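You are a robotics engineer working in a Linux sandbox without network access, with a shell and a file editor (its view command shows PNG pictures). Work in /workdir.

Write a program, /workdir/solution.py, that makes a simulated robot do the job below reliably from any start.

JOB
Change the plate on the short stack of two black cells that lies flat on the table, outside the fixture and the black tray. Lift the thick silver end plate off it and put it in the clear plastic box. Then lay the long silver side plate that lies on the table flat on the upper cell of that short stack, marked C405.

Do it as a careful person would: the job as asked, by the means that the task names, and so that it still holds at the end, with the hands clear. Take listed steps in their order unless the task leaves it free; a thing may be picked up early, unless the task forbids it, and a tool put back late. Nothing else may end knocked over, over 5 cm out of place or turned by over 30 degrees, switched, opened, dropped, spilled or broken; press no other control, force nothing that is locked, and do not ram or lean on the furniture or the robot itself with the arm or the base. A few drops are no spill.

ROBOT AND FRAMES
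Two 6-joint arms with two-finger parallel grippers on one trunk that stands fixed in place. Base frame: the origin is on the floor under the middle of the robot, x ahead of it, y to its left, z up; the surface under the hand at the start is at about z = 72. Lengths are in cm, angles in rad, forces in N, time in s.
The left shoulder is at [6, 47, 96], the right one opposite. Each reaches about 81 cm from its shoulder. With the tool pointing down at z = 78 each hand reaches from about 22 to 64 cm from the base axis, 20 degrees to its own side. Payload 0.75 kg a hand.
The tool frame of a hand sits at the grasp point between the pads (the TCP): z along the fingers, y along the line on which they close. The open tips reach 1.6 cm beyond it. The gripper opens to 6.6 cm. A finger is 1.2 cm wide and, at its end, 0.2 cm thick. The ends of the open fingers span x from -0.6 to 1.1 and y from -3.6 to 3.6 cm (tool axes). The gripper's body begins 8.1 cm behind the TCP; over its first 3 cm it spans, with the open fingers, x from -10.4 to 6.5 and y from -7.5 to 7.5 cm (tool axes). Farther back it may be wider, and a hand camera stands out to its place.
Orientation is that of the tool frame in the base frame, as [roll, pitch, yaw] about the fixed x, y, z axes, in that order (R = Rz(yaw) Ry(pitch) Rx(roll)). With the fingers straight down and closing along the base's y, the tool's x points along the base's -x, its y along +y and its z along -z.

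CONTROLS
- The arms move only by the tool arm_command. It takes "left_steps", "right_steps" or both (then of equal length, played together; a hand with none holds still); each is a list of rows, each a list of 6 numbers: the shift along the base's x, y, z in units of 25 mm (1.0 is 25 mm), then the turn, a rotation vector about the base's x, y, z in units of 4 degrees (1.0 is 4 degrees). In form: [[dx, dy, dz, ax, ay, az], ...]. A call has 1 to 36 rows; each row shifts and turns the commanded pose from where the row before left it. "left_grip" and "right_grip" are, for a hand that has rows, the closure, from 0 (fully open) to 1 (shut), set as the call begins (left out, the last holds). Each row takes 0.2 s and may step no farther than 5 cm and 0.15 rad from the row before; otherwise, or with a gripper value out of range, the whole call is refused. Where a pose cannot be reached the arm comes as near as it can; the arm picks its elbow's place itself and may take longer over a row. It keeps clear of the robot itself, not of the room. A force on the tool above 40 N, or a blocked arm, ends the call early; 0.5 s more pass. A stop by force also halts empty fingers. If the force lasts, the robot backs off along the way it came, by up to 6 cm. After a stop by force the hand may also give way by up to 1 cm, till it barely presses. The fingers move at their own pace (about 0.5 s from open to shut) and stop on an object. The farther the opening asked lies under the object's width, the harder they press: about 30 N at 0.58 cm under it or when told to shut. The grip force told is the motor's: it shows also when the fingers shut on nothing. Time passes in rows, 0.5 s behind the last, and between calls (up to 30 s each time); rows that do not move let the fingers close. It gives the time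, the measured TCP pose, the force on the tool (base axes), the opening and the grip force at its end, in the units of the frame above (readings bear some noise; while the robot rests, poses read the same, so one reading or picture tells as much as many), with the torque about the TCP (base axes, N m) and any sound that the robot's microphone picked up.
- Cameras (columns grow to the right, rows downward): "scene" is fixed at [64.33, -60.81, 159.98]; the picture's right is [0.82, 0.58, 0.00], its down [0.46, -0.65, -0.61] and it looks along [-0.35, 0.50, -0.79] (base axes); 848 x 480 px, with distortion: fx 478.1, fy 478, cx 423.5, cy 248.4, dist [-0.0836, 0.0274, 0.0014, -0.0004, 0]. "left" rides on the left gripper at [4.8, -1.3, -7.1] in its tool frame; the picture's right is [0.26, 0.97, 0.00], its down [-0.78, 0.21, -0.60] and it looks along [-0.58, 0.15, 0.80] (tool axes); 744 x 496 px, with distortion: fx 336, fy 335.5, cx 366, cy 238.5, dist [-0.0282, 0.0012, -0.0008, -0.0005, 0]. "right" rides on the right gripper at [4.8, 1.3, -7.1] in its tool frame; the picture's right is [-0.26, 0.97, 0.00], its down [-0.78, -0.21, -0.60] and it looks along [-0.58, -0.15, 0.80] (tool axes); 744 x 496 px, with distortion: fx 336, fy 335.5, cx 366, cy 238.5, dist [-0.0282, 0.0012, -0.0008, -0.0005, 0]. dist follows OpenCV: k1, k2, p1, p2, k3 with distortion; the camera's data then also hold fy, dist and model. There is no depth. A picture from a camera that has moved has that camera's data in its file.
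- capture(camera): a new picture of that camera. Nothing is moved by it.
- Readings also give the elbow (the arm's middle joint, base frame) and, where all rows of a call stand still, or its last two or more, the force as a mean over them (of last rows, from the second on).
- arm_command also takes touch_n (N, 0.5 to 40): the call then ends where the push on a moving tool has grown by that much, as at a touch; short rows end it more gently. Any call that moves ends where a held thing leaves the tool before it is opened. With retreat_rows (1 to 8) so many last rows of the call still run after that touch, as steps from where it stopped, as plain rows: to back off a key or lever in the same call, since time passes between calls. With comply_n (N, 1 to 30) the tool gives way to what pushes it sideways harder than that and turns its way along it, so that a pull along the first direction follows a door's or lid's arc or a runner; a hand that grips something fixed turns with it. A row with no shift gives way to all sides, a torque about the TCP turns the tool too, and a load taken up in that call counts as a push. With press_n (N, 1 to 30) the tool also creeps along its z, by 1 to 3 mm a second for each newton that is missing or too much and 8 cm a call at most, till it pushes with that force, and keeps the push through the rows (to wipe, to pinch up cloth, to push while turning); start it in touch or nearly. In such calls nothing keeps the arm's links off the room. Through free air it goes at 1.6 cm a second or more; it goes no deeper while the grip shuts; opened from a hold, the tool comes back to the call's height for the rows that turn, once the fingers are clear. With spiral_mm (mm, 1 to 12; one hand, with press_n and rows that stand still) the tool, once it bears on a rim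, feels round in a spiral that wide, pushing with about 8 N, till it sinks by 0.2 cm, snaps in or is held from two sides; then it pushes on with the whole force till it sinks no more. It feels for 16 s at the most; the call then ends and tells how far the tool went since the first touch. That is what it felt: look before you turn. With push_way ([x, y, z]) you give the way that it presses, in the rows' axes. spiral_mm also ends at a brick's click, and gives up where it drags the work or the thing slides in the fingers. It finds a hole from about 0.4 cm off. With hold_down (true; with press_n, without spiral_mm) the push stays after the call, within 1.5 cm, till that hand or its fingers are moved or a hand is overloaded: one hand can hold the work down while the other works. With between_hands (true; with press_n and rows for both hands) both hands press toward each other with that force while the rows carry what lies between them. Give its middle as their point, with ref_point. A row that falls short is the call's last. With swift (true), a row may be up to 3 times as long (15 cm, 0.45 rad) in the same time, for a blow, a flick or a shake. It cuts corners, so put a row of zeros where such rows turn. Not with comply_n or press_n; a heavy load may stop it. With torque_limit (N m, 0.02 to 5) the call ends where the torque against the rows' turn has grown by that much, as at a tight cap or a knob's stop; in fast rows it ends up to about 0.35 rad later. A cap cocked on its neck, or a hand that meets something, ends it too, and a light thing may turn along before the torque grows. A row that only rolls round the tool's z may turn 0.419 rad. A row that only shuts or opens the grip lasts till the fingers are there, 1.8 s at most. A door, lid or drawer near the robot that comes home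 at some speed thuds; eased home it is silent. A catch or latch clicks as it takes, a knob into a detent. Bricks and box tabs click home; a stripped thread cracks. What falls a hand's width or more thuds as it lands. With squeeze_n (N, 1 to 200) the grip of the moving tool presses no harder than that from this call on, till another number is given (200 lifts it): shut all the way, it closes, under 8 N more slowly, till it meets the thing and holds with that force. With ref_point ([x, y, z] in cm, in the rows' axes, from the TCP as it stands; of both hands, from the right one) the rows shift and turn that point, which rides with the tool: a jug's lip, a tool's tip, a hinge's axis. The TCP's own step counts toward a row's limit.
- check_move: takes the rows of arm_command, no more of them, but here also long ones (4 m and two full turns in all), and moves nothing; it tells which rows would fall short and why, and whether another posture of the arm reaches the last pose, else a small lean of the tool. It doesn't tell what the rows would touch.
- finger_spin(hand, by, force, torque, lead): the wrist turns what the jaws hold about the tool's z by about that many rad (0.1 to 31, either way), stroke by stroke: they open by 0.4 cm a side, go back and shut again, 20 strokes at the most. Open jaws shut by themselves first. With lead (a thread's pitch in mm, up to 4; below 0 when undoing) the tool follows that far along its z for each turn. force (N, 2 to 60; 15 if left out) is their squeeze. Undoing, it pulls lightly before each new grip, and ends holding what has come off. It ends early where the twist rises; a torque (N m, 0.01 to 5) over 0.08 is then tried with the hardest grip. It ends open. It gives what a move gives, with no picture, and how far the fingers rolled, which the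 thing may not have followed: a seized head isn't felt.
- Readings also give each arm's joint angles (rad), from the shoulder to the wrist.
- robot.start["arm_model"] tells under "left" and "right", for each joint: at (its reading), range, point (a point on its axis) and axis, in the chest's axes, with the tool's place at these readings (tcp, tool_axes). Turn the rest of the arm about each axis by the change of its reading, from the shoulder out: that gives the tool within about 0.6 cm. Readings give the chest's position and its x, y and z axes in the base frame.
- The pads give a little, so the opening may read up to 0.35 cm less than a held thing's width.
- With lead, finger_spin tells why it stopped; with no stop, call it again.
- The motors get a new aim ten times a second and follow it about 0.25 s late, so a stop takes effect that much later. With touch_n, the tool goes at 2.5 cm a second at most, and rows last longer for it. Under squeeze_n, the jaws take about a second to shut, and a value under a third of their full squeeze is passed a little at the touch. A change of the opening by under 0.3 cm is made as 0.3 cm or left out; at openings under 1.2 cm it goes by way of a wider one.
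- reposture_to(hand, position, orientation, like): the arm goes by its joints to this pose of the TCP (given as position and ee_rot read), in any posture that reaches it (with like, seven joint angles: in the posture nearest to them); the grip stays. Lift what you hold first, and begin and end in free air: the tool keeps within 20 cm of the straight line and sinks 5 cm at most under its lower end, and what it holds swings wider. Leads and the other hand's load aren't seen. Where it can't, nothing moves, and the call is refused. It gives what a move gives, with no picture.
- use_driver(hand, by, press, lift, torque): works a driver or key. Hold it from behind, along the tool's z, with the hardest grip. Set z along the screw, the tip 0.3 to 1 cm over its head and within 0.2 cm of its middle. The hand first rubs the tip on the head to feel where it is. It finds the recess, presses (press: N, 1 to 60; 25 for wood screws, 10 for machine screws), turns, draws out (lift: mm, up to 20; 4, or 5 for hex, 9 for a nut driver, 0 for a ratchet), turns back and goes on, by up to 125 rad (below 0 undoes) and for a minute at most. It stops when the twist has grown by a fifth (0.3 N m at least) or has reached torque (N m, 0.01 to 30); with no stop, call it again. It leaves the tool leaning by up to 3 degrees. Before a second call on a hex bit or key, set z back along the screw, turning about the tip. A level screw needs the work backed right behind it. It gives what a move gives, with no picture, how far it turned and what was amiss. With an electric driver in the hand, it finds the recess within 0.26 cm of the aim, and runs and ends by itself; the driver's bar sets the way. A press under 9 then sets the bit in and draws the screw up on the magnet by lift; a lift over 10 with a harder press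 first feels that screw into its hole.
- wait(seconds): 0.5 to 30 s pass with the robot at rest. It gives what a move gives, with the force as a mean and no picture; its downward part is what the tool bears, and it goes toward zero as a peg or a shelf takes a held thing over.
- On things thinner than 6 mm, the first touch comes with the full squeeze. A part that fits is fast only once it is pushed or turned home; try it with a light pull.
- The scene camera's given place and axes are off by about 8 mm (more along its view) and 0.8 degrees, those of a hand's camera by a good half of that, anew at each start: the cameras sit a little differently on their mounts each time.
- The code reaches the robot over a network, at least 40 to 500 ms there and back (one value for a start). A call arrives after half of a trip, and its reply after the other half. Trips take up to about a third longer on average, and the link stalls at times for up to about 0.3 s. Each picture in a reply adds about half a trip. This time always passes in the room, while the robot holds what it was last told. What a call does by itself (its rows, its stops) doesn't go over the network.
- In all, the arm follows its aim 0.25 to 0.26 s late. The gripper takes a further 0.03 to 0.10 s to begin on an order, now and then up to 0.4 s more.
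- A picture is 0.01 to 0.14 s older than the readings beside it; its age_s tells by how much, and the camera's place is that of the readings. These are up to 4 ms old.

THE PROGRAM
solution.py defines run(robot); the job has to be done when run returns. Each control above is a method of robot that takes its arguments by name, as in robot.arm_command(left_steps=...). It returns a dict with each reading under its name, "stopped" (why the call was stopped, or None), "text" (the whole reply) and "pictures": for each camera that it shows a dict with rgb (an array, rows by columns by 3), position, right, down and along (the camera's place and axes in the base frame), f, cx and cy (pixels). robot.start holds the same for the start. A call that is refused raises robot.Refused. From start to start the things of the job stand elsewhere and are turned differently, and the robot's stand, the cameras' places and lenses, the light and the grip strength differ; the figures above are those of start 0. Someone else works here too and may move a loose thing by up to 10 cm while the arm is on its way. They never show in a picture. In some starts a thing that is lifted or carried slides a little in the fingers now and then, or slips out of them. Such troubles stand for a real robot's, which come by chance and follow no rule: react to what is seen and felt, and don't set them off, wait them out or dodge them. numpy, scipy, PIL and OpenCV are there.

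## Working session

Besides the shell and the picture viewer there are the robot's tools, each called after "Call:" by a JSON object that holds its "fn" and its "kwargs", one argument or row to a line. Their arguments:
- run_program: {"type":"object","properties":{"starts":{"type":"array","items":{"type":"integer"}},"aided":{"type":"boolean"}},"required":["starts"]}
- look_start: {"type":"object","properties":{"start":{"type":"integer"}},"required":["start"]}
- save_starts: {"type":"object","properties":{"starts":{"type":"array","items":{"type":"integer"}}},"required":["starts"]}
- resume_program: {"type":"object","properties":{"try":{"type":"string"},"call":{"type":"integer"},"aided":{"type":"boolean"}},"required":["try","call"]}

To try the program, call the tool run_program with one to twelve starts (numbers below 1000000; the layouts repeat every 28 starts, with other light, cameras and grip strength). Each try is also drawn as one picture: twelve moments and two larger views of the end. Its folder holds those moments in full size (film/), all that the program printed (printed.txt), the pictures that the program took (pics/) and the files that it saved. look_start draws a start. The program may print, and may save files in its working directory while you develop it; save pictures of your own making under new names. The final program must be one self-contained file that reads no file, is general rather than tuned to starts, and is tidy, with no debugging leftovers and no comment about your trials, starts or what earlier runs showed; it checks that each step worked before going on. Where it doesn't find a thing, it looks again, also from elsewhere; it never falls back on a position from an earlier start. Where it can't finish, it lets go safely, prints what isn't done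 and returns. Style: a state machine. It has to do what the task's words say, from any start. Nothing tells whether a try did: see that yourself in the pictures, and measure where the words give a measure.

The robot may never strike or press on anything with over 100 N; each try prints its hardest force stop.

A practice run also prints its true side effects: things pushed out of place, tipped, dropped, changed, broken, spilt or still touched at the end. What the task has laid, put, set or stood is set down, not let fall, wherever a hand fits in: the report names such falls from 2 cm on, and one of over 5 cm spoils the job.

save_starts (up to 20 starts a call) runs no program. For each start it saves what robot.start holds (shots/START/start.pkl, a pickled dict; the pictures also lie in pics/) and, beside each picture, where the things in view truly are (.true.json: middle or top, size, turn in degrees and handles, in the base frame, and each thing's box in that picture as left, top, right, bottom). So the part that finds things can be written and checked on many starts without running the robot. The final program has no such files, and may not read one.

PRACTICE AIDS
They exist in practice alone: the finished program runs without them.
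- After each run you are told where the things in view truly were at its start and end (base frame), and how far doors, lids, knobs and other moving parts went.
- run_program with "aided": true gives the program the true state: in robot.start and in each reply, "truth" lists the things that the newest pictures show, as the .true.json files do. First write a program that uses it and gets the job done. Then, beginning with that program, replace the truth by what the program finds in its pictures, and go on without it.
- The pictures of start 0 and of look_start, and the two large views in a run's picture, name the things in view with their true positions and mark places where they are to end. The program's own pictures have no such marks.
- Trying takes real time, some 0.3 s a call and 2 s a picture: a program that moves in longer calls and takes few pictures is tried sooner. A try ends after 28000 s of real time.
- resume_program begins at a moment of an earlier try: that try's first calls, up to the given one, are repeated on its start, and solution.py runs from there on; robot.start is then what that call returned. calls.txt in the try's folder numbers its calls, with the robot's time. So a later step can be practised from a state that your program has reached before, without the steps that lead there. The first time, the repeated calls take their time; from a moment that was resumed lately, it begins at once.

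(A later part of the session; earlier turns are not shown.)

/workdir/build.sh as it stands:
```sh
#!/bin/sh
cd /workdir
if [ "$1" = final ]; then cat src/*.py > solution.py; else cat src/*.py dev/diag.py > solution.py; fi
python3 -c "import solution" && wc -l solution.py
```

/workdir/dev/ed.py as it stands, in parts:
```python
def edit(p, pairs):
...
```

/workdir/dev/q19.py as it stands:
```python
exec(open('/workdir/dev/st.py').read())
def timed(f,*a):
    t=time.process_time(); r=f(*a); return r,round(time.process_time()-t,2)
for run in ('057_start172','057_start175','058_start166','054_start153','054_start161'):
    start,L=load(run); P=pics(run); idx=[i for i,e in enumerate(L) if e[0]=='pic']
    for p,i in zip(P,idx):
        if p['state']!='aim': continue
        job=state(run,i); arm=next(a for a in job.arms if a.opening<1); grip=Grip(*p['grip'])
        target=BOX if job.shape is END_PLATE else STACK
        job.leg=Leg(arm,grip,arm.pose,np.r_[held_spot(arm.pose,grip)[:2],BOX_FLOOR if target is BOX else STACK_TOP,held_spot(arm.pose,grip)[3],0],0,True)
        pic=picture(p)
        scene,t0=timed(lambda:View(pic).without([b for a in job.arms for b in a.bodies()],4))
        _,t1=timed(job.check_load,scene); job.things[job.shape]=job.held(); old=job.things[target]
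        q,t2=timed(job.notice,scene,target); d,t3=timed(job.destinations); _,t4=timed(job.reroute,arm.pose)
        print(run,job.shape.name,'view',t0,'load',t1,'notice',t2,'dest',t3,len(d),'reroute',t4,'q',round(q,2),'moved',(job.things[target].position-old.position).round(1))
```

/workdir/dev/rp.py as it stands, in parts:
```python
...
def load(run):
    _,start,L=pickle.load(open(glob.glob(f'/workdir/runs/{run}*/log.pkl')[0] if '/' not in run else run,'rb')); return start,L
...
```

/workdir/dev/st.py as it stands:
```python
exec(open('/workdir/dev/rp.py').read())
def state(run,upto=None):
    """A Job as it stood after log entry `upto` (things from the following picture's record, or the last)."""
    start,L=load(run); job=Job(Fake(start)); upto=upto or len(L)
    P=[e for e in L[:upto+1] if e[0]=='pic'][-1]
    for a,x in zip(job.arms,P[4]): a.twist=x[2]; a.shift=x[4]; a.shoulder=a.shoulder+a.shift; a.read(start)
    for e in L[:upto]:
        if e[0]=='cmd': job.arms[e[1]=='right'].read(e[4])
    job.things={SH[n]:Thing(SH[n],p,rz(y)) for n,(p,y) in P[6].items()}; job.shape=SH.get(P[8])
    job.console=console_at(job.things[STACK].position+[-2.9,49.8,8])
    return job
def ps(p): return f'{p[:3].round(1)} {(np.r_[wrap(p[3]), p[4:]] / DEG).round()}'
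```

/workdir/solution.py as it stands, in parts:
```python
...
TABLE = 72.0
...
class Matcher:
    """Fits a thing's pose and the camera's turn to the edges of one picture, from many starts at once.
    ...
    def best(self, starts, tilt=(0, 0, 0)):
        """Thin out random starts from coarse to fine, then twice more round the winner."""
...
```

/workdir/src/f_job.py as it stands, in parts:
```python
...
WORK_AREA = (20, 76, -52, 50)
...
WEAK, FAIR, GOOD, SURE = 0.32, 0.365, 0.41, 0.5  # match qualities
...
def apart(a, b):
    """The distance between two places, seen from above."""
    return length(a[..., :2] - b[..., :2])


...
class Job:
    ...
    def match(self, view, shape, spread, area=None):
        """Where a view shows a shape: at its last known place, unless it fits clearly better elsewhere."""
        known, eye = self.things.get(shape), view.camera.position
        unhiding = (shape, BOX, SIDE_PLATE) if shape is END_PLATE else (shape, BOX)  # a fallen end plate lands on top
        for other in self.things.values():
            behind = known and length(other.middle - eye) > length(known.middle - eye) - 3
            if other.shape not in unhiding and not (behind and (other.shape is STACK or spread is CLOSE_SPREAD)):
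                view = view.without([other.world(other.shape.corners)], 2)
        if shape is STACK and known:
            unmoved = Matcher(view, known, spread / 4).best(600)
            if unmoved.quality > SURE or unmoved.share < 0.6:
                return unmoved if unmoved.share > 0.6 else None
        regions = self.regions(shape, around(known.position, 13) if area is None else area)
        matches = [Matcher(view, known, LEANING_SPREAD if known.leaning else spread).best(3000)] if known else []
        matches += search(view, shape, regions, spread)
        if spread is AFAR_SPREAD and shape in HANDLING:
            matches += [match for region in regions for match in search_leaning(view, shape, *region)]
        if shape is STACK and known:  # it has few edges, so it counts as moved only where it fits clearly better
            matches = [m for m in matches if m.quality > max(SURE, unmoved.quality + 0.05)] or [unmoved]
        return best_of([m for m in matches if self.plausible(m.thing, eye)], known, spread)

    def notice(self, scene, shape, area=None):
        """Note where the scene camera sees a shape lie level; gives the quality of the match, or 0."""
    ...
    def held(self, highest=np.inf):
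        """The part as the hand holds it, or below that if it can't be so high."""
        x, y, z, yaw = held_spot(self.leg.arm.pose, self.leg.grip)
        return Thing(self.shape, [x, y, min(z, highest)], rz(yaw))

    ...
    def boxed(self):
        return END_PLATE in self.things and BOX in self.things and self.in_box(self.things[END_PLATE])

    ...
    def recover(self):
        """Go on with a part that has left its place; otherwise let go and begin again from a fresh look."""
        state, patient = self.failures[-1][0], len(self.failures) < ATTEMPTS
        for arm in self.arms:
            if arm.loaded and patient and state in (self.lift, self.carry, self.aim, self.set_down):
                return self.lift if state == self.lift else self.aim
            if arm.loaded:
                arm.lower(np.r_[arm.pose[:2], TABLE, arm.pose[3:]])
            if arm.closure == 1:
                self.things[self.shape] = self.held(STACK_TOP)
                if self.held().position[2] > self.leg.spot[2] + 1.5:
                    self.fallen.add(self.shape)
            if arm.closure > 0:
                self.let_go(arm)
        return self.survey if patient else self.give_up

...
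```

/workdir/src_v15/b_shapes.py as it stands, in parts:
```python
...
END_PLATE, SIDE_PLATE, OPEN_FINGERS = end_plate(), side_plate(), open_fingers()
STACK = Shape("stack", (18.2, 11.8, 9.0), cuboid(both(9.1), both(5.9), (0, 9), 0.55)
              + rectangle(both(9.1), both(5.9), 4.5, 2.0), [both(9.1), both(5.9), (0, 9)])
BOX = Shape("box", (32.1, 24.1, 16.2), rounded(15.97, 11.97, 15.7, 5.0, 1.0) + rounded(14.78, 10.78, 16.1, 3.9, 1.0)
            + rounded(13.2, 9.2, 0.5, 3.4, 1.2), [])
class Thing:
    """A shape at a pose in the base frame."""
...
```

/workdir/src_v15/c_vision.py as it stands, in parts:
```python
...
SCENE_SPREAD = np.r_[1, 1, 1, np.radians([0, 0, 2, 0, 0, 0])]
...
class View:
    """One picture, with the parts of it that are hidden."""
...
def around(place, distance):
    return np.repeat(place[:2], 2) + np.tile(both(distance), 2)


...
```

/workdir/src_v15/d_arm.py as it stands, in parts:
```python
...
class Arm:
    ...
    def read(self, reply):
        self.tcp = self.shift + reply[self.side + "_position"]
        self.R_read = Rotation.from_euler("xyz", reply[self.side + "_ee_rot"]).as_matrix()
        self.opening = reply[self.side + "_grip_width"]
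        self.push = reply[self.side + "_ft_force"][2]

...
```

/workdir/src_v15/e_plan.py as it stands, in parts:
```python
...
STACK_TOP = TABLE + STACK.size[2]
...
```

View /workdir/view/a179.png

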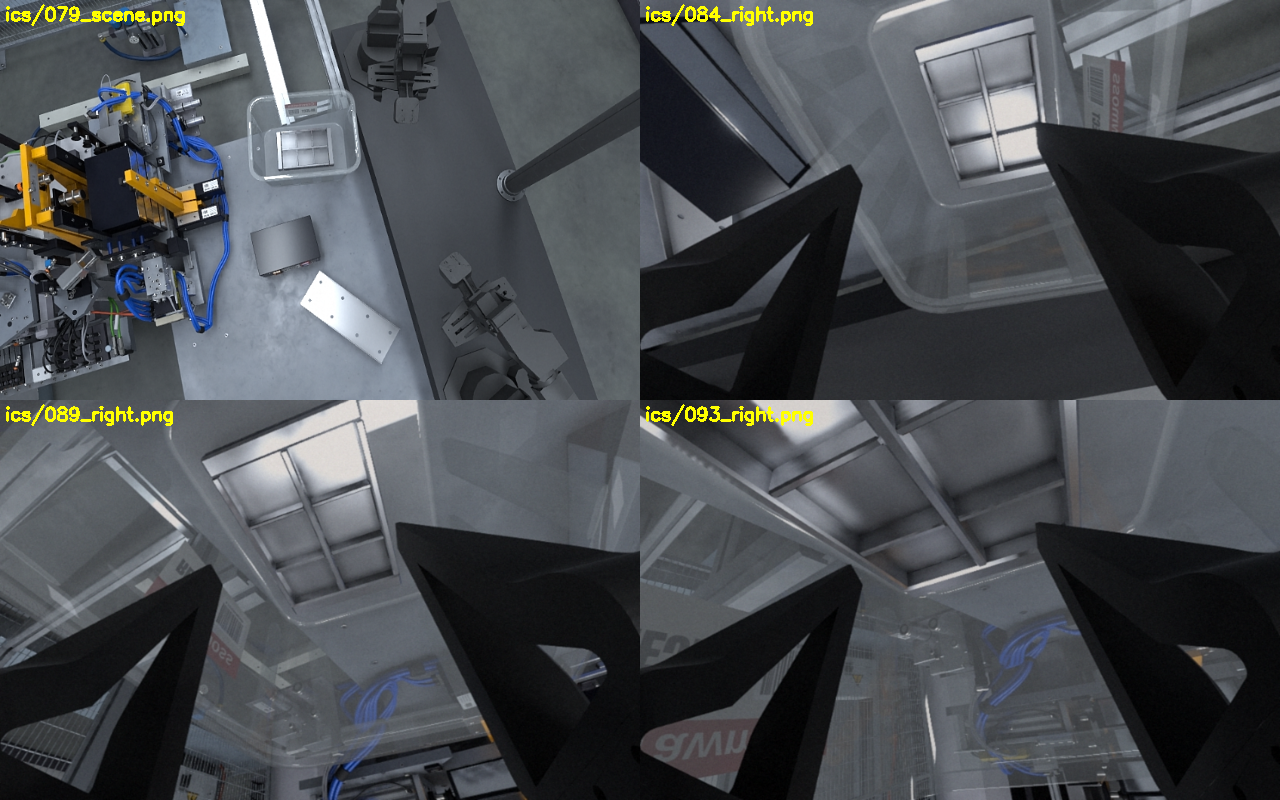

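```bash
cd /workdir; cat > dev/q22.py <<'E'
exec(open('/workdir/dev/st.py').read())
def v(n):
    d='/workdir/runs/059_start179/pics/'+n; j=json.load(open(d+'.json')); j['rgb']=cv2.imread(d+'.png')[...,::-1].copy(); return View(j)
job=state('058_start166'); job.things={}; job.shape=END_PLATE; job.console=[]
s=v('007_scene')
for sh in (END_PLATE,STACK,BOX,SIDE_PLATE): print(sh.name,job.notice(s,sh,around(job.things[END_PLATE].position,3) if sh is STACK else WORK_AREA), job.things[sh].spot if sh in job.things else None)
s=v('079_scene'); job.notice(s,BOX); b=job.things[BOX]; print('box',b.spot)
for off in ([1,0],[2,-1],[0,-2],[3,1]):
    job.things[END_PLATE]=Thing(END_PLATE,[*(b.position[:2]+off),STACK_TOP],b.R)
    m=job.match(s,END_PLATE,SCENE_SPREAD); q=job.notice(s,END_PLATE)
    print(off,m and (round(m.quality,2),m.thing.position.round(1)),job.things[END_PLATE].spot,job.boxed())
E
python3 dev/q22.py
```

```text
end plate 0.4655164608285447 [49.   -2.75 81.    1.57]
stack 0.5452412324793199 [47.32 -2.66 72.   -0.01]
box 0.6276862621307373 [ 34.55 -28.73  72.     2.96]
side plate 0.7543877428910863 [33.76 20.65 72.    2.29]
box [ 34.57 -28.73  72.     2.96]
[1, 0] (np.float64(0.4), array([ 34.5, -28.4,  76.5])) [ 34.81 -26.69  81.     2.96] False
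[2, -1] (np.float64(0.4), array([ 34.5, -28.4,  76.5])) [ 34.8  -26.73  81.     2.96] False
[0, -2] (np.float64(0.42), array([ 34.5, -28.5,  76.2])) [ 34.24 -30.12  72.     2.96] True
[3, 1] (np.float64(0.45), array([ 34.3, -29.6,  73. ])) [ 34.25 -29.87  72.4    2.95] True
```

```bash
cd /workdir; python3 - <<'E'
exec(open('/workdir/dev/ed.py').read())
edit('src/f_job.py',[('''        if shape is STACK and known:
            unmoved = Matcher(view, known, spread / 4).best(600)
            if unmoved.quality > SURE or unmoved.share < 0.6:
                return unmoved if unmoved.share > 0.6 else None
''','''        if known and (shape is STACK or any(arm.loaded for arm in self.arms)):  # a load isn't kept waiting
            unmoved = Matcher(view, known, spread / 4).best(600)
            if unmoved.share > 0.6 and unmoved.quality > (SURE if shape is STACK else GOOD):
                return unmoved
            if unmoved.share < 0.6 and shape is STACK:
                return None
'''),
('''                self.things[self.shape] = self.held(STACK_TOP)
''','''                over_stack = apart(self.held().position, self.things[STACK].position) < 12
                self.things[self.shape] = self.held(STACK_TOP if over_stack else TABLE)
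''')])
E
python3 dev/q19.py | grep 'end plate'; sed -i 's/job=state(run,i); arm=next(a for a in job.arms if a.opening<1);/job=state(run,i); arm=next(a for a in job.arms if a.opening<1); arm.loaded=True;/' dev/q19.py; python3 dev/q19.py; sed -i 's/,STACK_TOP\],b.R/,TABLE],b.R/' dev/q22.py; python3 dev/q22.py | tail -4; cp -r src src_v16; ./build.sh final; awk 'length>120' solution.py | wc -l; cp solution.py dev/solution_060.py
```

```text
057_start172 end plate view 0.01 load 0.44 notice 1.27 dest 0.09 56 reroute 0.21 q 0.57 moved [ 0. -0.  0.]
057_start175 end plate view 0.01 load 0.43 notice 1.31 dest 0.07 18 reroute 0.26 q 0.49 moved [0.3 0.2 0. ]
058_start166 end plate view 0.01 load 0.46 notice 1.24 dest 0.06 14 reroute 0.18 q 0.54 moved [-0. -0.  0.]
054_start153 end plate view 0.01 load 0.43 notice 1.28 dest 0.19 338 reroute 0.31 q 0.56 moved [ 0.  -0.1  0. ]
054_start161 end plate view 0.01 load 0.42 notice 1.27 dest 0.09 196 reroute 0.29 q 0.38 moved [-0.1  0.3  0. ]
054_start161 end plate view 0.01 load 0.42 notice 1.29 dest 0.11 190 reroute 0.23 q 0.44 moved [ 0.2 -0.   0. ]
057_start172 end plate view 0.01 load 0.44 notice 0.22 dest 0.19 56 reroute 0.22 q 0.56 moved [-0. -0.  0.]
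057_start172 side plate view 0.01 load 0.46 notice 0.17 dest 1.36 1186 reroute 1.46 q 0 moved [0. 0. 0.]
057_start175 end plate view 0.01 load 0.45 notice 0.23 dest 0.16 18 reroute 0.29 q 0.48 moved [0.4 0.1 0. ]
057_start175 side plate view 0.01 load 0.46 notice 0.19 dest 1.13 1138 reroute 1.21 q 0.65 moved [ 0. -0.  0.]
057_start175 side plate view 0.01 load 0.43 notice 0.18 dest 1.07 1112 reroute 1.28 q 0.59 moved [-0.  -0.1  0. ]
058_start166 end plate view 0.0 load 0.45 notice 0.21 dest 0.13 14 reroute 0.22 q 0.53 moved [0.1 0.1 0. ]
058_start166 side plate view 0.01 load 0.46 notice 0.18 dest 1.15 1144 reroute 1.22 q 0 moved [0. 0. 0.]
054_start153 end plate view 0.01 load 0.43 notice 0.21 dest 0.27 338 reroute 0.31 q 0.54 moved [ 0.  -0.1  0. ]
054_start153 side plate view 0.01 load 0.44 notice 0.18 dest 1.3 1118 reroute 1.33 q 0 moved [0. 0. 0.]
054_start153 side plate view 0.0 load 0.44 notice 0.17 dest 1.25 1118 reroute 1.22 q 0 moved [0. 0. 0.]
054_start161 end plate view 0.01 load 0.42 notice 1.35 dest 0.09 196 reroute 0.28 q 0.38 moved [-0.1  0.3  0. ]
054_start161 end plate view 0.01 load 0.4 notice 0.21 dest 0.18 190 reroute 0.22 q 0.43 moved [0.1 0.1 0. ]
054_start161 side plate view 0.01 load 0.41 notice 0.17 dest 1.54 1368 reroute 1.49 q 0.58 moved [-0.1 -0.2  0. ]
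[1, 0] (np.float64(0.45), array([ 34.3, -29.7,  72.9])) [ 34.26 -29.87  72.4    2.95] True
[2, -1] (np.float64(0.45), array([ 34.3, -29.7,  72.9])) [ 34.26 -29.87  72.4    2.95] True
[0, -2] (np.float64(0.46), array([ 34.3, -29.6,  73.2])) [ 34.25 -29.87  72.4    2.96] True
[3, 1] (np.float64(0.45), array([ 34.3, -29.7,  72.9])) [ 34.26 -29.87  72.4    2.95] True
1560 solution.py
0
```

Call:
{"fn": "run_program", "kwargs": {
  "starts": [188,189,190,191,192,193,194,195,196,197,198,199]
}}

```text
start 188: the program ran to its end; ended at 314 s after 133 calls; force stops 0; side effects: none; picture: runs/060_start188/film.png
truly, at the start (base frame, cm): end plate middle [54.8, -3.0, 82.0], turned -90.0 degrees; reject box middle [43.5, -25.9, 80.1], turned 0.0 degrees; side plate middle [46.6, 32.0, 72.8], turned -27.0 degrees; battery cell middle [53.0, -2.8, 78.7], turned 0.0 degrees; battery cell middle [53.0, -2.8, 74.2], turned 0.0 degrees
truly, at the end (base frame, cm): end plate middle [36.4, -23.3, 73.4], turned 179.0 degrees; reject box middle [36.1, -23.1, 80.1], turned -1.0 degrees; side plate middle [53.1, -3.1, 81.8], turned 176.0 degrees; battery cell middle [53.0, -2.8, 78.7], turned 0.0 degrees
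truly, parts that move: tall yellow clamp slides from 0 (shut) to 20 (open) mm: 0 at the start, 0 to 0 on the way, 0 at the end; short yellow clamp slides from 0 (shut) to 20 (open) mm: 0 at the start, 0 to 0 on the way, 0 at the end; red stop button slides from 0 (shut) to 8 (open) mm: 0 at the start, 0 to 0 on the way, 0 at the end; near black pusher slides from 0 (shut) to 20 (open) mm: 0 at the start, 0 to 0 on the way, 0 at the end; rear clamp switch turns from 0 (shut) to 90 (open) degrees: 0 at the start, 0 to 0 on the way, 0 at the end; front clamp switch turns from 0 (shut) to 90 (open) degrees: 0 at the start, 0 to 0 on the way, 0 at the end; side clamp switch turns from 0 (shut) to 90 (open) degrees: 0 at the start, 0 to 0 on the way, 0 at the end; blue reset button slides from 0 (shut) to 4 (open) mm: -0 at the start, -0 to -0 on the way, -0 at the end
The end plate is in the box and the side plate lies on the stack.

start 189: the program ran to its end; ended at 273 s after 111 calls; force stops 0; side effects: none; picture: runs/060_start189/film.png
truly, at the start (base frame, cm): end plate middle [54.7, -8.0, 82.0], turned -90.0 degrees; reject box middle [38.0, -30.0, 80.1], turned 0.0 degrees; side plate middle [34.8, 23.2, 72.8], turned 7.0 degrees; battery cell middle [53.0, -7.8, 78.7], turned 0.0 degrees; battery cell middle [53.0, -7.8, 74.2], turned 0.0 degrees
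truly, at the end (base frame, cm): end plate middle [40.3, -30.5, 73.4], turned -178.0 degrees; reject box middle [38.0, -30.0, 80.1], turned 0.0 degrees; side plate middle [53.3, -8.6, 81.8], turned -174.0 degrees; battery cell middle [53.0, -7.8, 78.7], turned 0.0 degrees
truly, parts that move: red stop button slides from 0 (shut) to 8 (open) mm: 0 at the start, 0 to 0 on the way, 0 at the end; rear clamp switch turns from 0 (shut) to 90 (open) degrees: 0 at the start, 0 to 0 on the way, 0 at the end; front clamp switch turns from 0 (shut) to 90 (open) degrees: 0 at the start, 0 to 0 on the way, 0 at the end; side clamp switch turns from 0 (shut) to 90 (open) degrees: 0 at the start, 0 to 0 on the way, 0 at the end; blue reset button slides from 0 (shut) to 4 (open) mm: -0 at the start, -0 to -0 on the way, -0 at the end; console power switch turns from 0 (shut) to 90 (open) degrees: 90 at the start, 90 to 90 on the way, 90 at the end; tall yellow clamp slides from 0 (shut) to 20 (open) mm: 0 at the start, 0 to 0 on the way, 0 at the end; short yellow clamp slides from 0 (shut) to 20 (open) mm: 0 at the start, 0 to 0 on the way, 0 at the end
The end plate is in the box and the side plate lies on the stack.

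start 190: the program ran to its end; ended at 728 s after 263 calls; force stops 0; side effects: none; picture: runs/060_start190/film.png
truly, at the start (base frame, cm): end plate middle [59.7, -8.0, 82.0], turned -90.0 degrees; reject box middle [42.4, -33.6, 80.1], turned -4.0 degrees; side plate middle [65.7, 16.3, 72.8], turned -1.0 degrees; battery cell middle [58.0, -7.8, 78.7], turned 0.0 degrees; battery cell middle [58.0, -7.8, 74.2], turned 0.0 degrees
truly, at the end (base frame, cm): end plate middle [59.7, -8.0, 82.0], turned -90.0 degrees; reject box middle [42.4, -33.6, 80.1], turned -4.0 degrees; side plate middle [65.7, 16.3, 72.8], turned -1.0 degrees; battery cell middle [58.0, -7.8, 78.7], turned 0.0 degrees
truly, parts that move: tall yellow clamp slides from 0 (shut) to 20 (open) mm: 0 at the start, 0 to 0 on the way, 0 at the end; short yellow clamp slides from 0 (shut) to 20 (open) mm: 0 at the start, 0 to 0 on the way, 0 at the end; near black pusher slides from 0 (shut) to 20 (open) mm: 0 at the start, 0 to 0 on the way, 0 at the end
Setback: the end plate can't be approached.
Setback: the end plate can't be approached.
Setback: the end plate can't be approached.
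Setback: the end plate can't be approached.
Setback: the end plate can't be approached.
Setback: the end plate can't be approached.
Setback: the end plate can't be approached.
Setback: the end plate can't be approached.
Setback: the end plate can't be approached.
Setback: the end plate can't be approached.
Setback: the end plate can't be approached.
Setback: the end plate can't be approached.
Setback: the end plate can't be approached.
Setback: the end plate can't be approached.
Not done: the end plate isn't in the box.
Not done: the side plate isn't laid on the stack.

start 191: the program ran to its end; ended at 303 s after 130 calls; force stops 0; side effects: none; picture: runs/060_start191/film.png
truly, at the start (base frame, cm): end plate middle [54.7, -8.0, 82.0], turned -90.0 degrees; reject box middle [34.9, -35.0, 80.1], turned 177.0 degrees; side plate middle [35.9, 17.1, 72.8], turned -174.0 degrees; battery cell middle [53.0, -7.8, 78.7], turned 0.0 degrees; battery cell middle [53.0, -7.8, 74.2], turned 0.0 degrees
truly, at the end (base frame, cm): end plate middle [34.4, -35.5, 73.4], turned 178.0 degrees; reject box middle [34.9, -35.0, 80.1], turned 177.0 degrees; side plate middle [53.3, -7.9, 81.8], turned -1.0 degrees; battery cell middle [53.0, -7.8, 78.7], turned 0.0 degrees
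truly, parts that move: tall yellow clamp slides from 0 (shut) to 20 (open) mm: 0 at the start, 0 to 0 on the way, 0 at the end; short yellow clamp slides from 0 (shut) to 20 (open) mm: 0 at the start, 0 to 0 on the way, 0 at the end; near black pusher slides from 0 (shut) to 20 (open) mm: 0 at the start, 0 to 0 on the way, 0 at the end; red stop button slides from 0 (shut) to 8 (open) mm: 0 at the start, 0 to 0 on the way, 0 at the end; rear clamp switch turns from 0 (shut) to 90 (open) degrees: 0 at the start, 0 to 0 on the way, 0 at the end; front clamp switch turns from 0 (shut) to 90 (open) degrees: 0 at the start, 0 to 0 on the way, 0 at the end
The end plate is in the box and the side plate lies on the stack.

start 192: the program ran to its end; ended at 288 s after 134 calls; force stops 0; side effects: none; picture: runs/060_start192/film.png
truly, at the start (base frame, cm): end plate middle [59.8, -3.0, 82.0], turned -90.0 degrees; reject box middle [43.8, -28.9, 80.1], turned 9.0 degrees; side plate middle [59.5, 23.1, 72.8], turned -56.0 degrees; battery cell middle [58.0, -2.8, 78.7], turned 0.0 degrees
truly, at the end (base frame, cm): end plate middle [43.1, -29.2, 73.4], turned -171.0 degrees; reject box middle [43.8, -28.9, 80.1], turned 9.0 degrees; side plate middle [57.5, -2.6, 81.8], turned -17.0 degrees; battery cell middle [58.0, -2.8, 78.7], turned 0.0 degrees
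truly, parts that move: tall yellow clamp slides from 0 (shut) to 20 (open) mm: 0 at the start, 0 to 0 on the way, 0 at the end; red stop button slides from 0 (shut) to 8 (open) mm: 0 at the start, 0 to 0 on the way, 0 at the end; short yellow clamp slides from 0 (shut) to 20 (open) mm: 0 at the start, 0 to 0 on the way, 0 at the end; near black pusher slides from 0 (shut) to 20 (open) mm: 0 at the start, 0 to 0 on the way, 0 at the end; rear clamp switch turns from 0 (shut) to 90 (open) degrees: 0 at the start, 0 to 0 on the way, 0 at the end; front clamp switch turns from 0 (shut) to 90 (open) degrees: 0 at the start, 0 to 0 on the way, 0 at the end; side clamp switch turns from 0 (shut) to 90 (open) degrees: 0 at the start, 0 to 0 on the way, 0 at the end; blue reset button slides from 0 (shut) to 4 (open) mm: -0 at the start, -0 to -0 on the way, -0 at the end
The end plate is in the box and the side plate lies on the stack.

start 193: the program ran to its end; ended at 354 s after 134 calls; force stops 0; side effects: none; picture: runs/060_start193/film.png
truly, at the start (base frame, cm): end plate middle [59.8, 2.0, 82.0], turned -90.0 degrees; reject box middle [45.1, -24.0, 80.1], turned -5.0 degrees; side plate middle [41.5, 26.4, 72.8], turned 35.0 degrees; battery cell middle [58.0, 2.2, 78.7], turned 0.0 degrees; battery cell middle [58.0, 2.2, 74.2], turned 0.0 degrees
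truly, at the end (base frame, cm): end plate middle [45.6, -24.6, 73.4], turned -7.0 degrees; reject box middle [45.1, -24.0, 80.1], turned -5.0 degrees; side plate middle [58.0, 1.1, 81.8], turned -3.0 degrees; battery cell middle [58.0, 2.2, 78.7], turned 0.0 degrees
truly, parts that move: tall yellow clamp slides from 0 (shut) to 20 (open) mm: 0 at the start, 0 to 0 on the way, 0 at the end; short yellow clamp slides from 0 (shut) to 20 (open) mm: 0 at the start, 0 to 0 on the way, 0 at the end; near black pusher slides from 0 (shut) to 20 (open) mm: 0 at the start, 0 to 0 on the way, 0 at the end; red stop button slides from 0 (shut) to 8 (open) mm: 0 at the start, 0 to 0 on the way, 0 at the end; rear clamp switch turns from 0 (shut) to 90 (open) degrees: 0 at the start, 0 to 0 on the way, 0 at the end; front clamp switch turns from 0 (shut) to 90 (open) degrees: 0 at the start, 0 to 0 on the way, 0 at the end; side clamp switch turns from 0 (shut) to 90 (open) degrees: 0 at the start, 0 to 0 on the way, 0 at the end
The end plate is in the box and the side plate lies on the stack.

start 194: the program ran to its end; ended at 272 s after 101 calls; force stops 0; side effects: none; picture: runs/060_start194/film.png
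truly, at the start (base frame, cm): end plate middle [54.8, -8.0, 82.0], turned -90.0 degrees; reject box middle [38.0, -30.0, 80.1], turned 0.0 degrees; side plate middle [45.5, 13.3, 72.8], turned 13.0 degrees; battery cell middle [53.0, -7.8, 78.7], turned 0.0 degrees; battery cell middle [53.0, -7.8, 74.2], turned 0.0 degrees
truly, at the end (base frame, cm): end plate middle [37.8, -29.3, 73.4], turned -179.0 degrees; reject box middle [38.0, -30.0, 80.1], turned 0.0 degrees; side plate middle [52.7, -7.3, 81.8], turned -9.0 degrees; battery cell middle [53.0, -7.8, 78.7], turned 0.0 degrees
truly, parts that move: tall yellow clamp slides from 0 (shut) to 20 (open) mm: 0 at the start, 0 to 0 on the way, 0 at the end; short yellow clamp slides from 0 (shut) to 20 (open) mm: 0 at the start, 0 to 0 on the way, 0 at the end; near black pusher slides from 0 (shut) to 20 (open) mm: 0 at the start, 0 to 0 on the way, 0 at the end; red stop button slides from 0 (shut) to 8 (open) mm: 0 at the start, 0 to 0 on the way, 0 at the end; rear clamp switch turns from 0 (shut) to 90 (open) degrees: 0 at the start, 0 to 0 on the way, 0 at the end; front clamp switch turns from 0 (shut) to 90 (open) degrees: 0 at the start, 0 to 0 on the way, 0 at the end; side clamp switch turns from 0 (shut) to 90 (open) degrees: 0 at the start, 0 to 0 on the way, 0 at the end
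The end plate is in the box and the side plate lies on the stack.

start 195: the program ran to its end; ended at 251 s after 107 calls; force stops 0; side effects: none; picture: runs/060_start195/film.png
truly, at the start (base frame, cm): end plate middle [49.8, -3.0, 82.0], turned -90.0 degrees; reject box middle [34.9, -28.8, 80.1], turned 4.0 degrees; side plate middle [30.4, 33.6, 72.8], turned -82.0 degrees; battery cell middle [48.0, -2.8, 78.7], turned 0.0 degrees; battery cell middle [48.0, -2.8, 74.2], turned 0.0 degrees
truly, at the end (base frame, cm): end plate middle [36.4, -29.2, 73.4], turned -174.0 degrees; reject box middle [34.9, -28.8, 80.1], turned 4.0 degrees; side plate middle [47.9, -3.0, 81.8], turned -178.0 degrees; battery cell middle [48.0, -2.8, 78.7], turned 0.0 degrees
truly, parts that move: tall yellow clamp slides from 0 (shut) to 20 (open) mm: 0 at the start, 0 to 0 on the way, 0 at the end; short yellow clamp slides from 0 (shut) to 20 (open) mm: 0 at the start, 0 to 0 on the way, 0 at the end; near black pusher slides from 0 (shut) to 20 (open) mm: 0 at the start, 0 to 0 on the way, 0 at the end; far black pusher slides from 0 (shut) to 12 (open) mm: 0 at the start, 0 to 0 on the way, 0 at the end; red stop button slides from 0 (shut) to 8 (open) mm: 0 at the start, 0 to 0 on the way, 0 at the end; rear clamp switch turns from 0 (shut) to 90 (open) degrees: 0 at the start, 0 to 0 on the way, 0 at the end; front clamp switch turns from 0 (shut) to 90 (open) degrees: 0 at the start, 0 to 0 on the way, 0 at the end; side clamp switch turns from 0 (shut) to 90 (open) degrees: 0 at the start, 0 to 0 on the way, 0 at the end
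The end plate is in the box and the side plate lies on the stack.

start 196: the program ran to its end; ended at 231 s after 83 calls; force stops 0; side effects: none; picture: runs/060_start196/film.png
truly, at the start (base frame, cm): end plate middle [54.8, -8.0, 82.0], turned -90.0 degrees; reject box middle [38.0, -30.0, 80.1], turned 0.0 degrees; side plate middle [34.0, 21.1, 72.8], turned 88.0 degrees; battery cell middle [53.0, -7.8, 78.7], turned 0.0 degrees; battery cell middle [53.0, -7.8, 74.2], turned 0.0 degrees
truly, at the end (base frame, cm): end plate middle [37.8, -29.8, 73.4], turned -179.0 degrees; reject box middle [38.0, -30.0, 80.1], turned 0.0 degrees; side plate middle [52.8, -7.4, 81.8], turned -10.0 degrees; battery cell middle [53.0, -7.8, 78.7], turned 0.0 degrees
truly, parts that move: front clamp switch turns from 0 (shut) to 90 (open) degrees: 0 at the start, 0 to 0 on the way, 0 at the end; side clamp switch turns from 0 (shut) to 90 (open) degrees: 0 at the start, 0 to 0 on the way, 0 at the end; blue reset button slides from 0 (shut) to 4 (open) mm: -0 at the start, -0 to -0 on the way, -0 at the end; console power switch turns from 0 (shut) to 90 (open) degrees: 90 at the start, 90 to 90 on the way, 90 at the end; red stop button slides from 0 (shut) to 8 (open) mm: 0 at the start, 0 to 0 on the way, 0 at the end; rear clamp switch turns from 0 (shut) to 90 (open) degrees: 0 at the start, 0 to 0 on the way, 0 at the end; tall yellow clamp slides from 0 (shut) to 20 (open) mm: 0 at the start, 0 to 0 on the way, 0 at the end; short yellow clamp slides from 0 (shut) to 20 (open) mm: 0 at the start, 0 to 0 on the way, 0 at the end
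The end plate is in the box and the side plate lies on the stack.

start 197: the program ran to its end; ended at 409 s after 164 calls; force stops 1, the hardest at 40 N; side effects: none; picture: runs/060_start197/film.png
truly, at the start (base frame, cm): end plate middle [59.8, -3.0, 82.0], turned -90.0 degrees; reject box middle [38.5, -29.2, 80.1], turned -8.0 degrees; side plate middle [50.8, 22.9, 72.8], turned 130.0 degrees; battery cell middle [58.0, -2.8, 78.7], turned 0.0 degrees
truly, at the end (base frame, cm): end plate middle [39.1, -29.3, 73.4], turned 173.0 degrees; reject box middle [38.5, -29.2, 80.1], turned -8.0 degrees; side plate middle [58.2, -2.7, 81.8], turned 4.0 degrees; battery cell middle [58.0, -2.8, 78.7], turned 0.0 degrees
truly, parts that move: red stop button slides from 0 (shut) to 8 (open) mm: 0 at the start, 0 to 0 on the way, 0 at the end; rear clamp switch turns from 0 (shut) to 90 (open) degrees: 0 at the start, 0 to 0 on the way, 0 at the end; front clamp switch turns from 0 (shut) to 90 (open) degrees: 0 at the start, 0 to 0 on the way, 0 at the end; side clamp switch turns from 0 (shut) to 90 (open) degrees: 0 at the start, 0 to 0 on the way, 0 at the end; tall yellow clamp slides from 0 (shut) to 20 (open) mm: 0 at the start, 0 to 0 on the way, 0 at the end; short yellow clamp slides from 0 (shut) to 20 (open) mm: 0 at the start, 0 to 0 on the way, 0 at the end; near black pusher slides from 0 (shut) to 20 (open) mm: 0 at the start, 0 to 0 on the way, 0 at the end; blue reset button slides from 0 (shut) to 4 (open) mm: -0 at the start, -0 to -0 on the way, -0 at the end
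Setback: the fingers missed the side plate.
The end plate is in the box and the side plate lies on the stack.

start 198: the program ran to its end; ended at 253 s after 112 calls; force stops 0; side effects: none; picture: runs/060_start198/film.png
truly, at the start (base frame, cm): end plate middle [59.8, -3.0, 82.0], turned -90.0 degrees; reject box middle [43.0, -25.0, 80.1], turned 0.0 degrees; side plate middle [49.6, 14.7, 72.8], turned 21.0 degrees; battery cell middle [58.0, -2.8, 78.7], turned 0.0 degrees; battery cell middle [58.0, -2.8, 74.2], turned 0.0 degrees
truly, at the end (base frame, cm): end plate middle [51.4, -25.3, 73.4], turned -179.0 degrees; reject box middle [50.4, -24.8, 80.1], turned 0.0 degrees; side plate middle [57.7, -2.2, 81.8], turned -9.0 degrees; battery cell middle [58.0, -2.8, 78.7], turned 0.0 degrees
truly, parts that move: side clamp switch turns from 0 (shut) to 90 (open) degrees: 0 at the start, 0 to 0 on the way, 0 at the end; blue reset button slides from 0 (shut) to 4 (open) mm: -0 at the start, -0 to -0 on the way, -0 at the end; console power switch turns from 0 (shut) to 90 (open) degrees: 90 at the start, 90 to 90 on the way, 90 at the end; red stop button slides from 0 (shut) to 8 (open) mm: 0 at the start, 0 to 0 on the way, 0 at the end; rear clamp switch turns from 0 (shut) to 90 (open) degrees: 0 at the start, 0 to 0 on the way, 0 at the end; front clamp switch turns from 0 (shut) to 90 (open) degrees: 0 at the start, 0 to 0 on the way, 0 at the end; tall yellow clamp slides from 0 (shut) to 20 (open) mm: 0 at the start, 0 to 0 on the way, 0 at the end; short yellow clamp slides from 0 (shut) to 20 (open) mm: 0 at the start, 0 to 0 on the way, 0 at the end
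The end plate is in the box and the side plate lies on the stack.

start 199: the program ran to its end; ended at 492 s after 217 calls; force stops 1, the hardest at 40 N; side effects: none; picture: runs/060_start199/film.png
truly, at the start (base frame, cm): end plate middle [59.8, 2.0, 82.0], turned -90.0 degrees; reject box middle [43.0, -20.0, 80.1], turned 0.0 degrees; side plate middle [51.3, 34.5, 72.8], turned 178.0 degrees; battery cell middle [58.0, 2.2, 78.7], turned 0.0 degrees
truly, at the end (base frame, cm): end plate middle [50.2, -20.6, 73.4], turned -1.0 degrees; reject box middle [49.8, -20.5, 80.1], turned 0.0 degrees; side plate middle [58.3, 1.5, 81.8], turned -4.0 degrees; battery cell middle [58.0, 2.2, 78.7], turned 0.0 degrees
truly, parts that move: red stop button slides from 0 (shut) to 8 (open) mm: 0 at the start, 0 to 0 on the way, 0 at the end; blue reset button slides from 0 (shut) to 4 (open) mm: -0 at the start, -0 to -0 on the way, -0 at the end; rear clamp switch turns from 0 (shut) to 90 (open) degrees: 0 at the start, 0 to 0 on the way, 0 at the end; side clamp switch turns from 0 (shut) to 90 (open) degrees: 0 at the start, 0 to 0 on the way, 0 at the end; tall yellow clamp slides from 0 (shut) to 20 (open) mm: 0 at the start, 0 to 0 on the way, 0 at the end; short yellow clamp slides from 0 (shut) to 20 (open) mm: 0 at the start, 0 to 0 on the way, 0 at the end; near black pusher slides from 0 (shut) to 20 (open) mm: 0 at the start, 0 to 0 on the way, 0 at the end; front clamp switch turns from 0 (shut) to 90 (open) degrees: 0 at the start, 0 to 0 on the way, 0 at the end
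Setback: the part slipped out of the fingers.
Setback: the side plate isn't under the hand.
Setback: the side plate isn't under the hand.
The end plate is in the box and the side plate lies on the stack.
```

```bash
cd /workdir; ls runs/060_start190/pics | grep png | head -30 | tr '\n' ' '; ./build.sh; echo "ATTEMPTS = 2" >> solution.py
```

```text
000_left.png 000_right.png 000_scene.png 006_scene.png 010_right.png 015_scene.png 016_right.png 020_scene.png 024_scene.png 025_right.png 029_scene.png 034_scene.png 038_scene.png 039_right.png 043_scene.png 048_scene.png 049_right.png 053_scene.png 058_scene.png 062_scene.png 063_right.png 067_scene.png 071_scene.png 072_right.png 076_scene.png 081_scene.png 084_scene.png 085_right.png 089_scene.png 092_scene.png 1642 solution.py
```

Call:
{"fn": "run_program", "kwargs": {
  "starts": [190],
  "aided": true
}}

```text
start 190: the program ran to its end; ended at 107 s after 42 calls; force stops 0; side effects: none; picture: runs/061_start190/film.png
truly, at the start (base frame, cm): end plate middle [59.7, -8.0, 82.0], turned -90.0 degrees; reject box middle [42.4, -33.6, 80.1], turned -4.0 degrees; side plate middle [65.7, 16.3, 72.8], turned -1.0 degrees; battery cell middle [58.0, -7.8, 78.7], turned 0.0 degrees; battery cell middle [58.0, -7.8, 74.2], turned 0.0 degrees
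truly, at the end (base frame, cm): end plate middle [59.7, -8.0, 82.0], turned -90.0 degrees; reject box middle [42.4, -33.6, 80.1], turned -4.0 degrees; side plate middle [65.7, 16.3, 72.8], turned -1.0 degrees; battery cell middle [58.0, -7.8, 78.7], turned 0.0 degrees
truly, parts that move: tall yellow clamp slides from 0 (shut) to 20 (open) mm: 0 at the start, 0 to 0 on the way, 0 at the end; short yellow clamp slides from 0 (shut) to 20 (open) mm: 0 at the start, 0 to 0 on the way, 0 at the end; near black pusher slides from 0 (shut) to 20 (open) mm: 0 at the start, 0 to 0 on the way, 0 at the end
Setback: the end plate can't be approached.
Setback: the end plate can't be approached.
Not done: the end plate isn't in the box.
Not done: the side plate isn't laid on the stack.
calls 42 pics 15 t 107.2 cpu 55 legs 0
```

```bash
cd /workdir; ./build.sh final; head -70 runs/061_start190/diag.txt | cut -c1-170
```

```text
1560 solution.py
[survey] call 0 t 0
    #1 end plate NONE q0.36
    mount q0.80 [ 0.31  0.06 -0.03]
    #2 end plate q0.61 s0.94 err [-0.4  1.6 -0.5] 4
    shift [0.  0.  0.5] twist [-0.4  0.4 -0.1] 
    #2 end plate q0.36 s1.00 err [-1.8 -2.5 -1.8] 0
    #2 stack q0.41 s0.63 err [ 0.3 -5.9  4.8] 90
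    #2 box q0.51 s0.89 err [-1.6 -1.9 -0.7] -0
    #2 side plate q0.42 s0.74 err [-2.2 -1.8 -2.3] 0
[choose] call 8 t 16
    plan right c2.6 carry grip [0.6 0. ] pick [ 57.8 -12.1  81.5] [85. 35.  0.] place [ 43.6 -36.3  72.9] [-4. 35.  0.] reach [55.9 29. ]
[approach] call 8 t 16
    #3 box q0.53 s0.92 err [-1.6 -1.9 -0.8] -0
    #3 end plate q0.36 s0.81 err [-1.9 -3.2 -1.2] 1
    mount q0.72 [ 0.27  0.12 -0.05]
    #4 end plate q0.52 s0.88 err [-1.7  0.3  0.1] 4
    shift [0.  0.  0.5] twist [-3.4 -0.4  1.1] 
    plan right c3.0 draw grip [-4.9  5.6] pick [ 52.8 -13.   81.5] [94. 20.  0.] place [ 48.8 -10.7  81.5] [64. 20.  0.] reach [54.  50.1]
    #5 box q0.51 s0.96 err [-1.6 -1.9 -0.8] 0
    #5 end plate q0.36 s0.96 err [-1.8 -0.9 -2.2] 1
    #6 box q0.52 s0.93 err [-1.6 -1.9 -0.8] -0
    #6 end plate q0.34 s0.77 err [-1.8 -3.4 -1.7] 1
    mount q0.72 [ 0.23  0.15 -0.06]
    #7 end plate q0.51 s0.86 err [-1.6  0.1  0.1] 4
    shift [0.  0.  0.4] twist [-3.  -0.8  1. ] 
    #8 box q0.51 s0.96 err [-1.6 -1.9 -0.8] 0
    #8 end plate q0.36 s0.93 err [-1.8 -0.9 -2.2] 1
Setback: the end plate can't be approached.
[recover] call 22 t 58
[survey] call 22 t 58
    #9 end plate q0.36 s1.00 err [-1.8 -3.  -1.3] 1
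    #9 stack NONE q0.45
    #9 box q0.53 s0.92 err [-1.6 -1.9 -0.8] -0
    #9 side plate q0.42 s0.74 err [-2.2 -2.  -2.2] 0
[choose] call 26 t 66
    plan right c2.2 carry grip [0.6 0. ] pick [ 57.8 -12.1  81.5] [86. 35.  0.] place [ 43.6 -36.3  72.9] [-4. 35.  0.] reach [55.3 29.6]
[approach] call 26 t 66
    #10 box q0.53 s0.92 err [-1.6 -1.8 -0.8] -0
    #10 end plate q0.34 s0.76 err [-1.8 -3.6 -1.5] 1
    mount q0.71 [ 0.21  0.14 -0.21]
    #11 end plate q0.53 s0.82 err [-1.7  0.3  0. ] 4
    shift [0.  0.  0.3] twist [-3.2 -0.4  1. ] 
    plan right c3.2 draw grip [-5.   5.6] pick [ 52.9 -13.2  81.5] [94. 15.  0.] place [ 48.8 -11.9  81.5] [64. 15.  0.] reach [54.9 51.2]
    #12 box q0.51 s0.96 err [-1.6 -1.9 -0.8] 0
    #12 end plate q0.37 s0.94 err [-1.8 -0.9 -2.1] 1
    plan right c2.4 carry grip [0.6 0. ] pick [ 57.8 -11.   81.5] [86. 35.  0.] place [ 43.6 -36.3  72.9] [-4. 35.  0.] reach [55.7 29.6]
    #13 box q0.52 s0.93 err [-1.6 -1.9 -0.8] -0
    #13 end plate q0.34 s0.73 err [-1.8 -3.6 -1.4] 1
    mount q0.72 [ 0.2   0.05 -0.09]
    #14 end plate q0.55 s0.84 err [-1.4  0.2 -0.1] 4
    shift [0.  0.  0.4] twist [-2.9 -0.4  0.9] 
    plan right c3.1 draw grip [-4.9  5.6] pick [ 53.1 -13.1  81.5] [94. 20.  0.] place [ 49.2 -11.8  81.5] [64. 20.  0.] reach [54.4 49.8]
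    #15 box q0.51 s0.96 err [-1.6 -1.9 -0.8] -0
    #15 end plate q0.37 s0.96 err [-1.8 -0.9 -2.1] 0
    plan right c2.4 carry grip [0.6 0. ] pick [ 57.8 -11.   81.5] [85. 35. -0.] place [ 43.6 -36.3  72.9] [-4. 35.  0.] reach [55.7 29.5]
Setback: the end plate can't be approached.
[recover] call 40 t 100
[give_up] call 40 t 100
Not done: the end plate isn't in the box.
Not done: the side plate isn't laid on the stack.
```

```bash
cd /workdir; cmp solution.py dev/solution_060.py && echo same; wc -l solution.py; ls src
```

```text
same
1560 solution.py
a_head.py
b_shapes.py
c_vision.py
d_arm.py
e_plan.py
f_job.py
```

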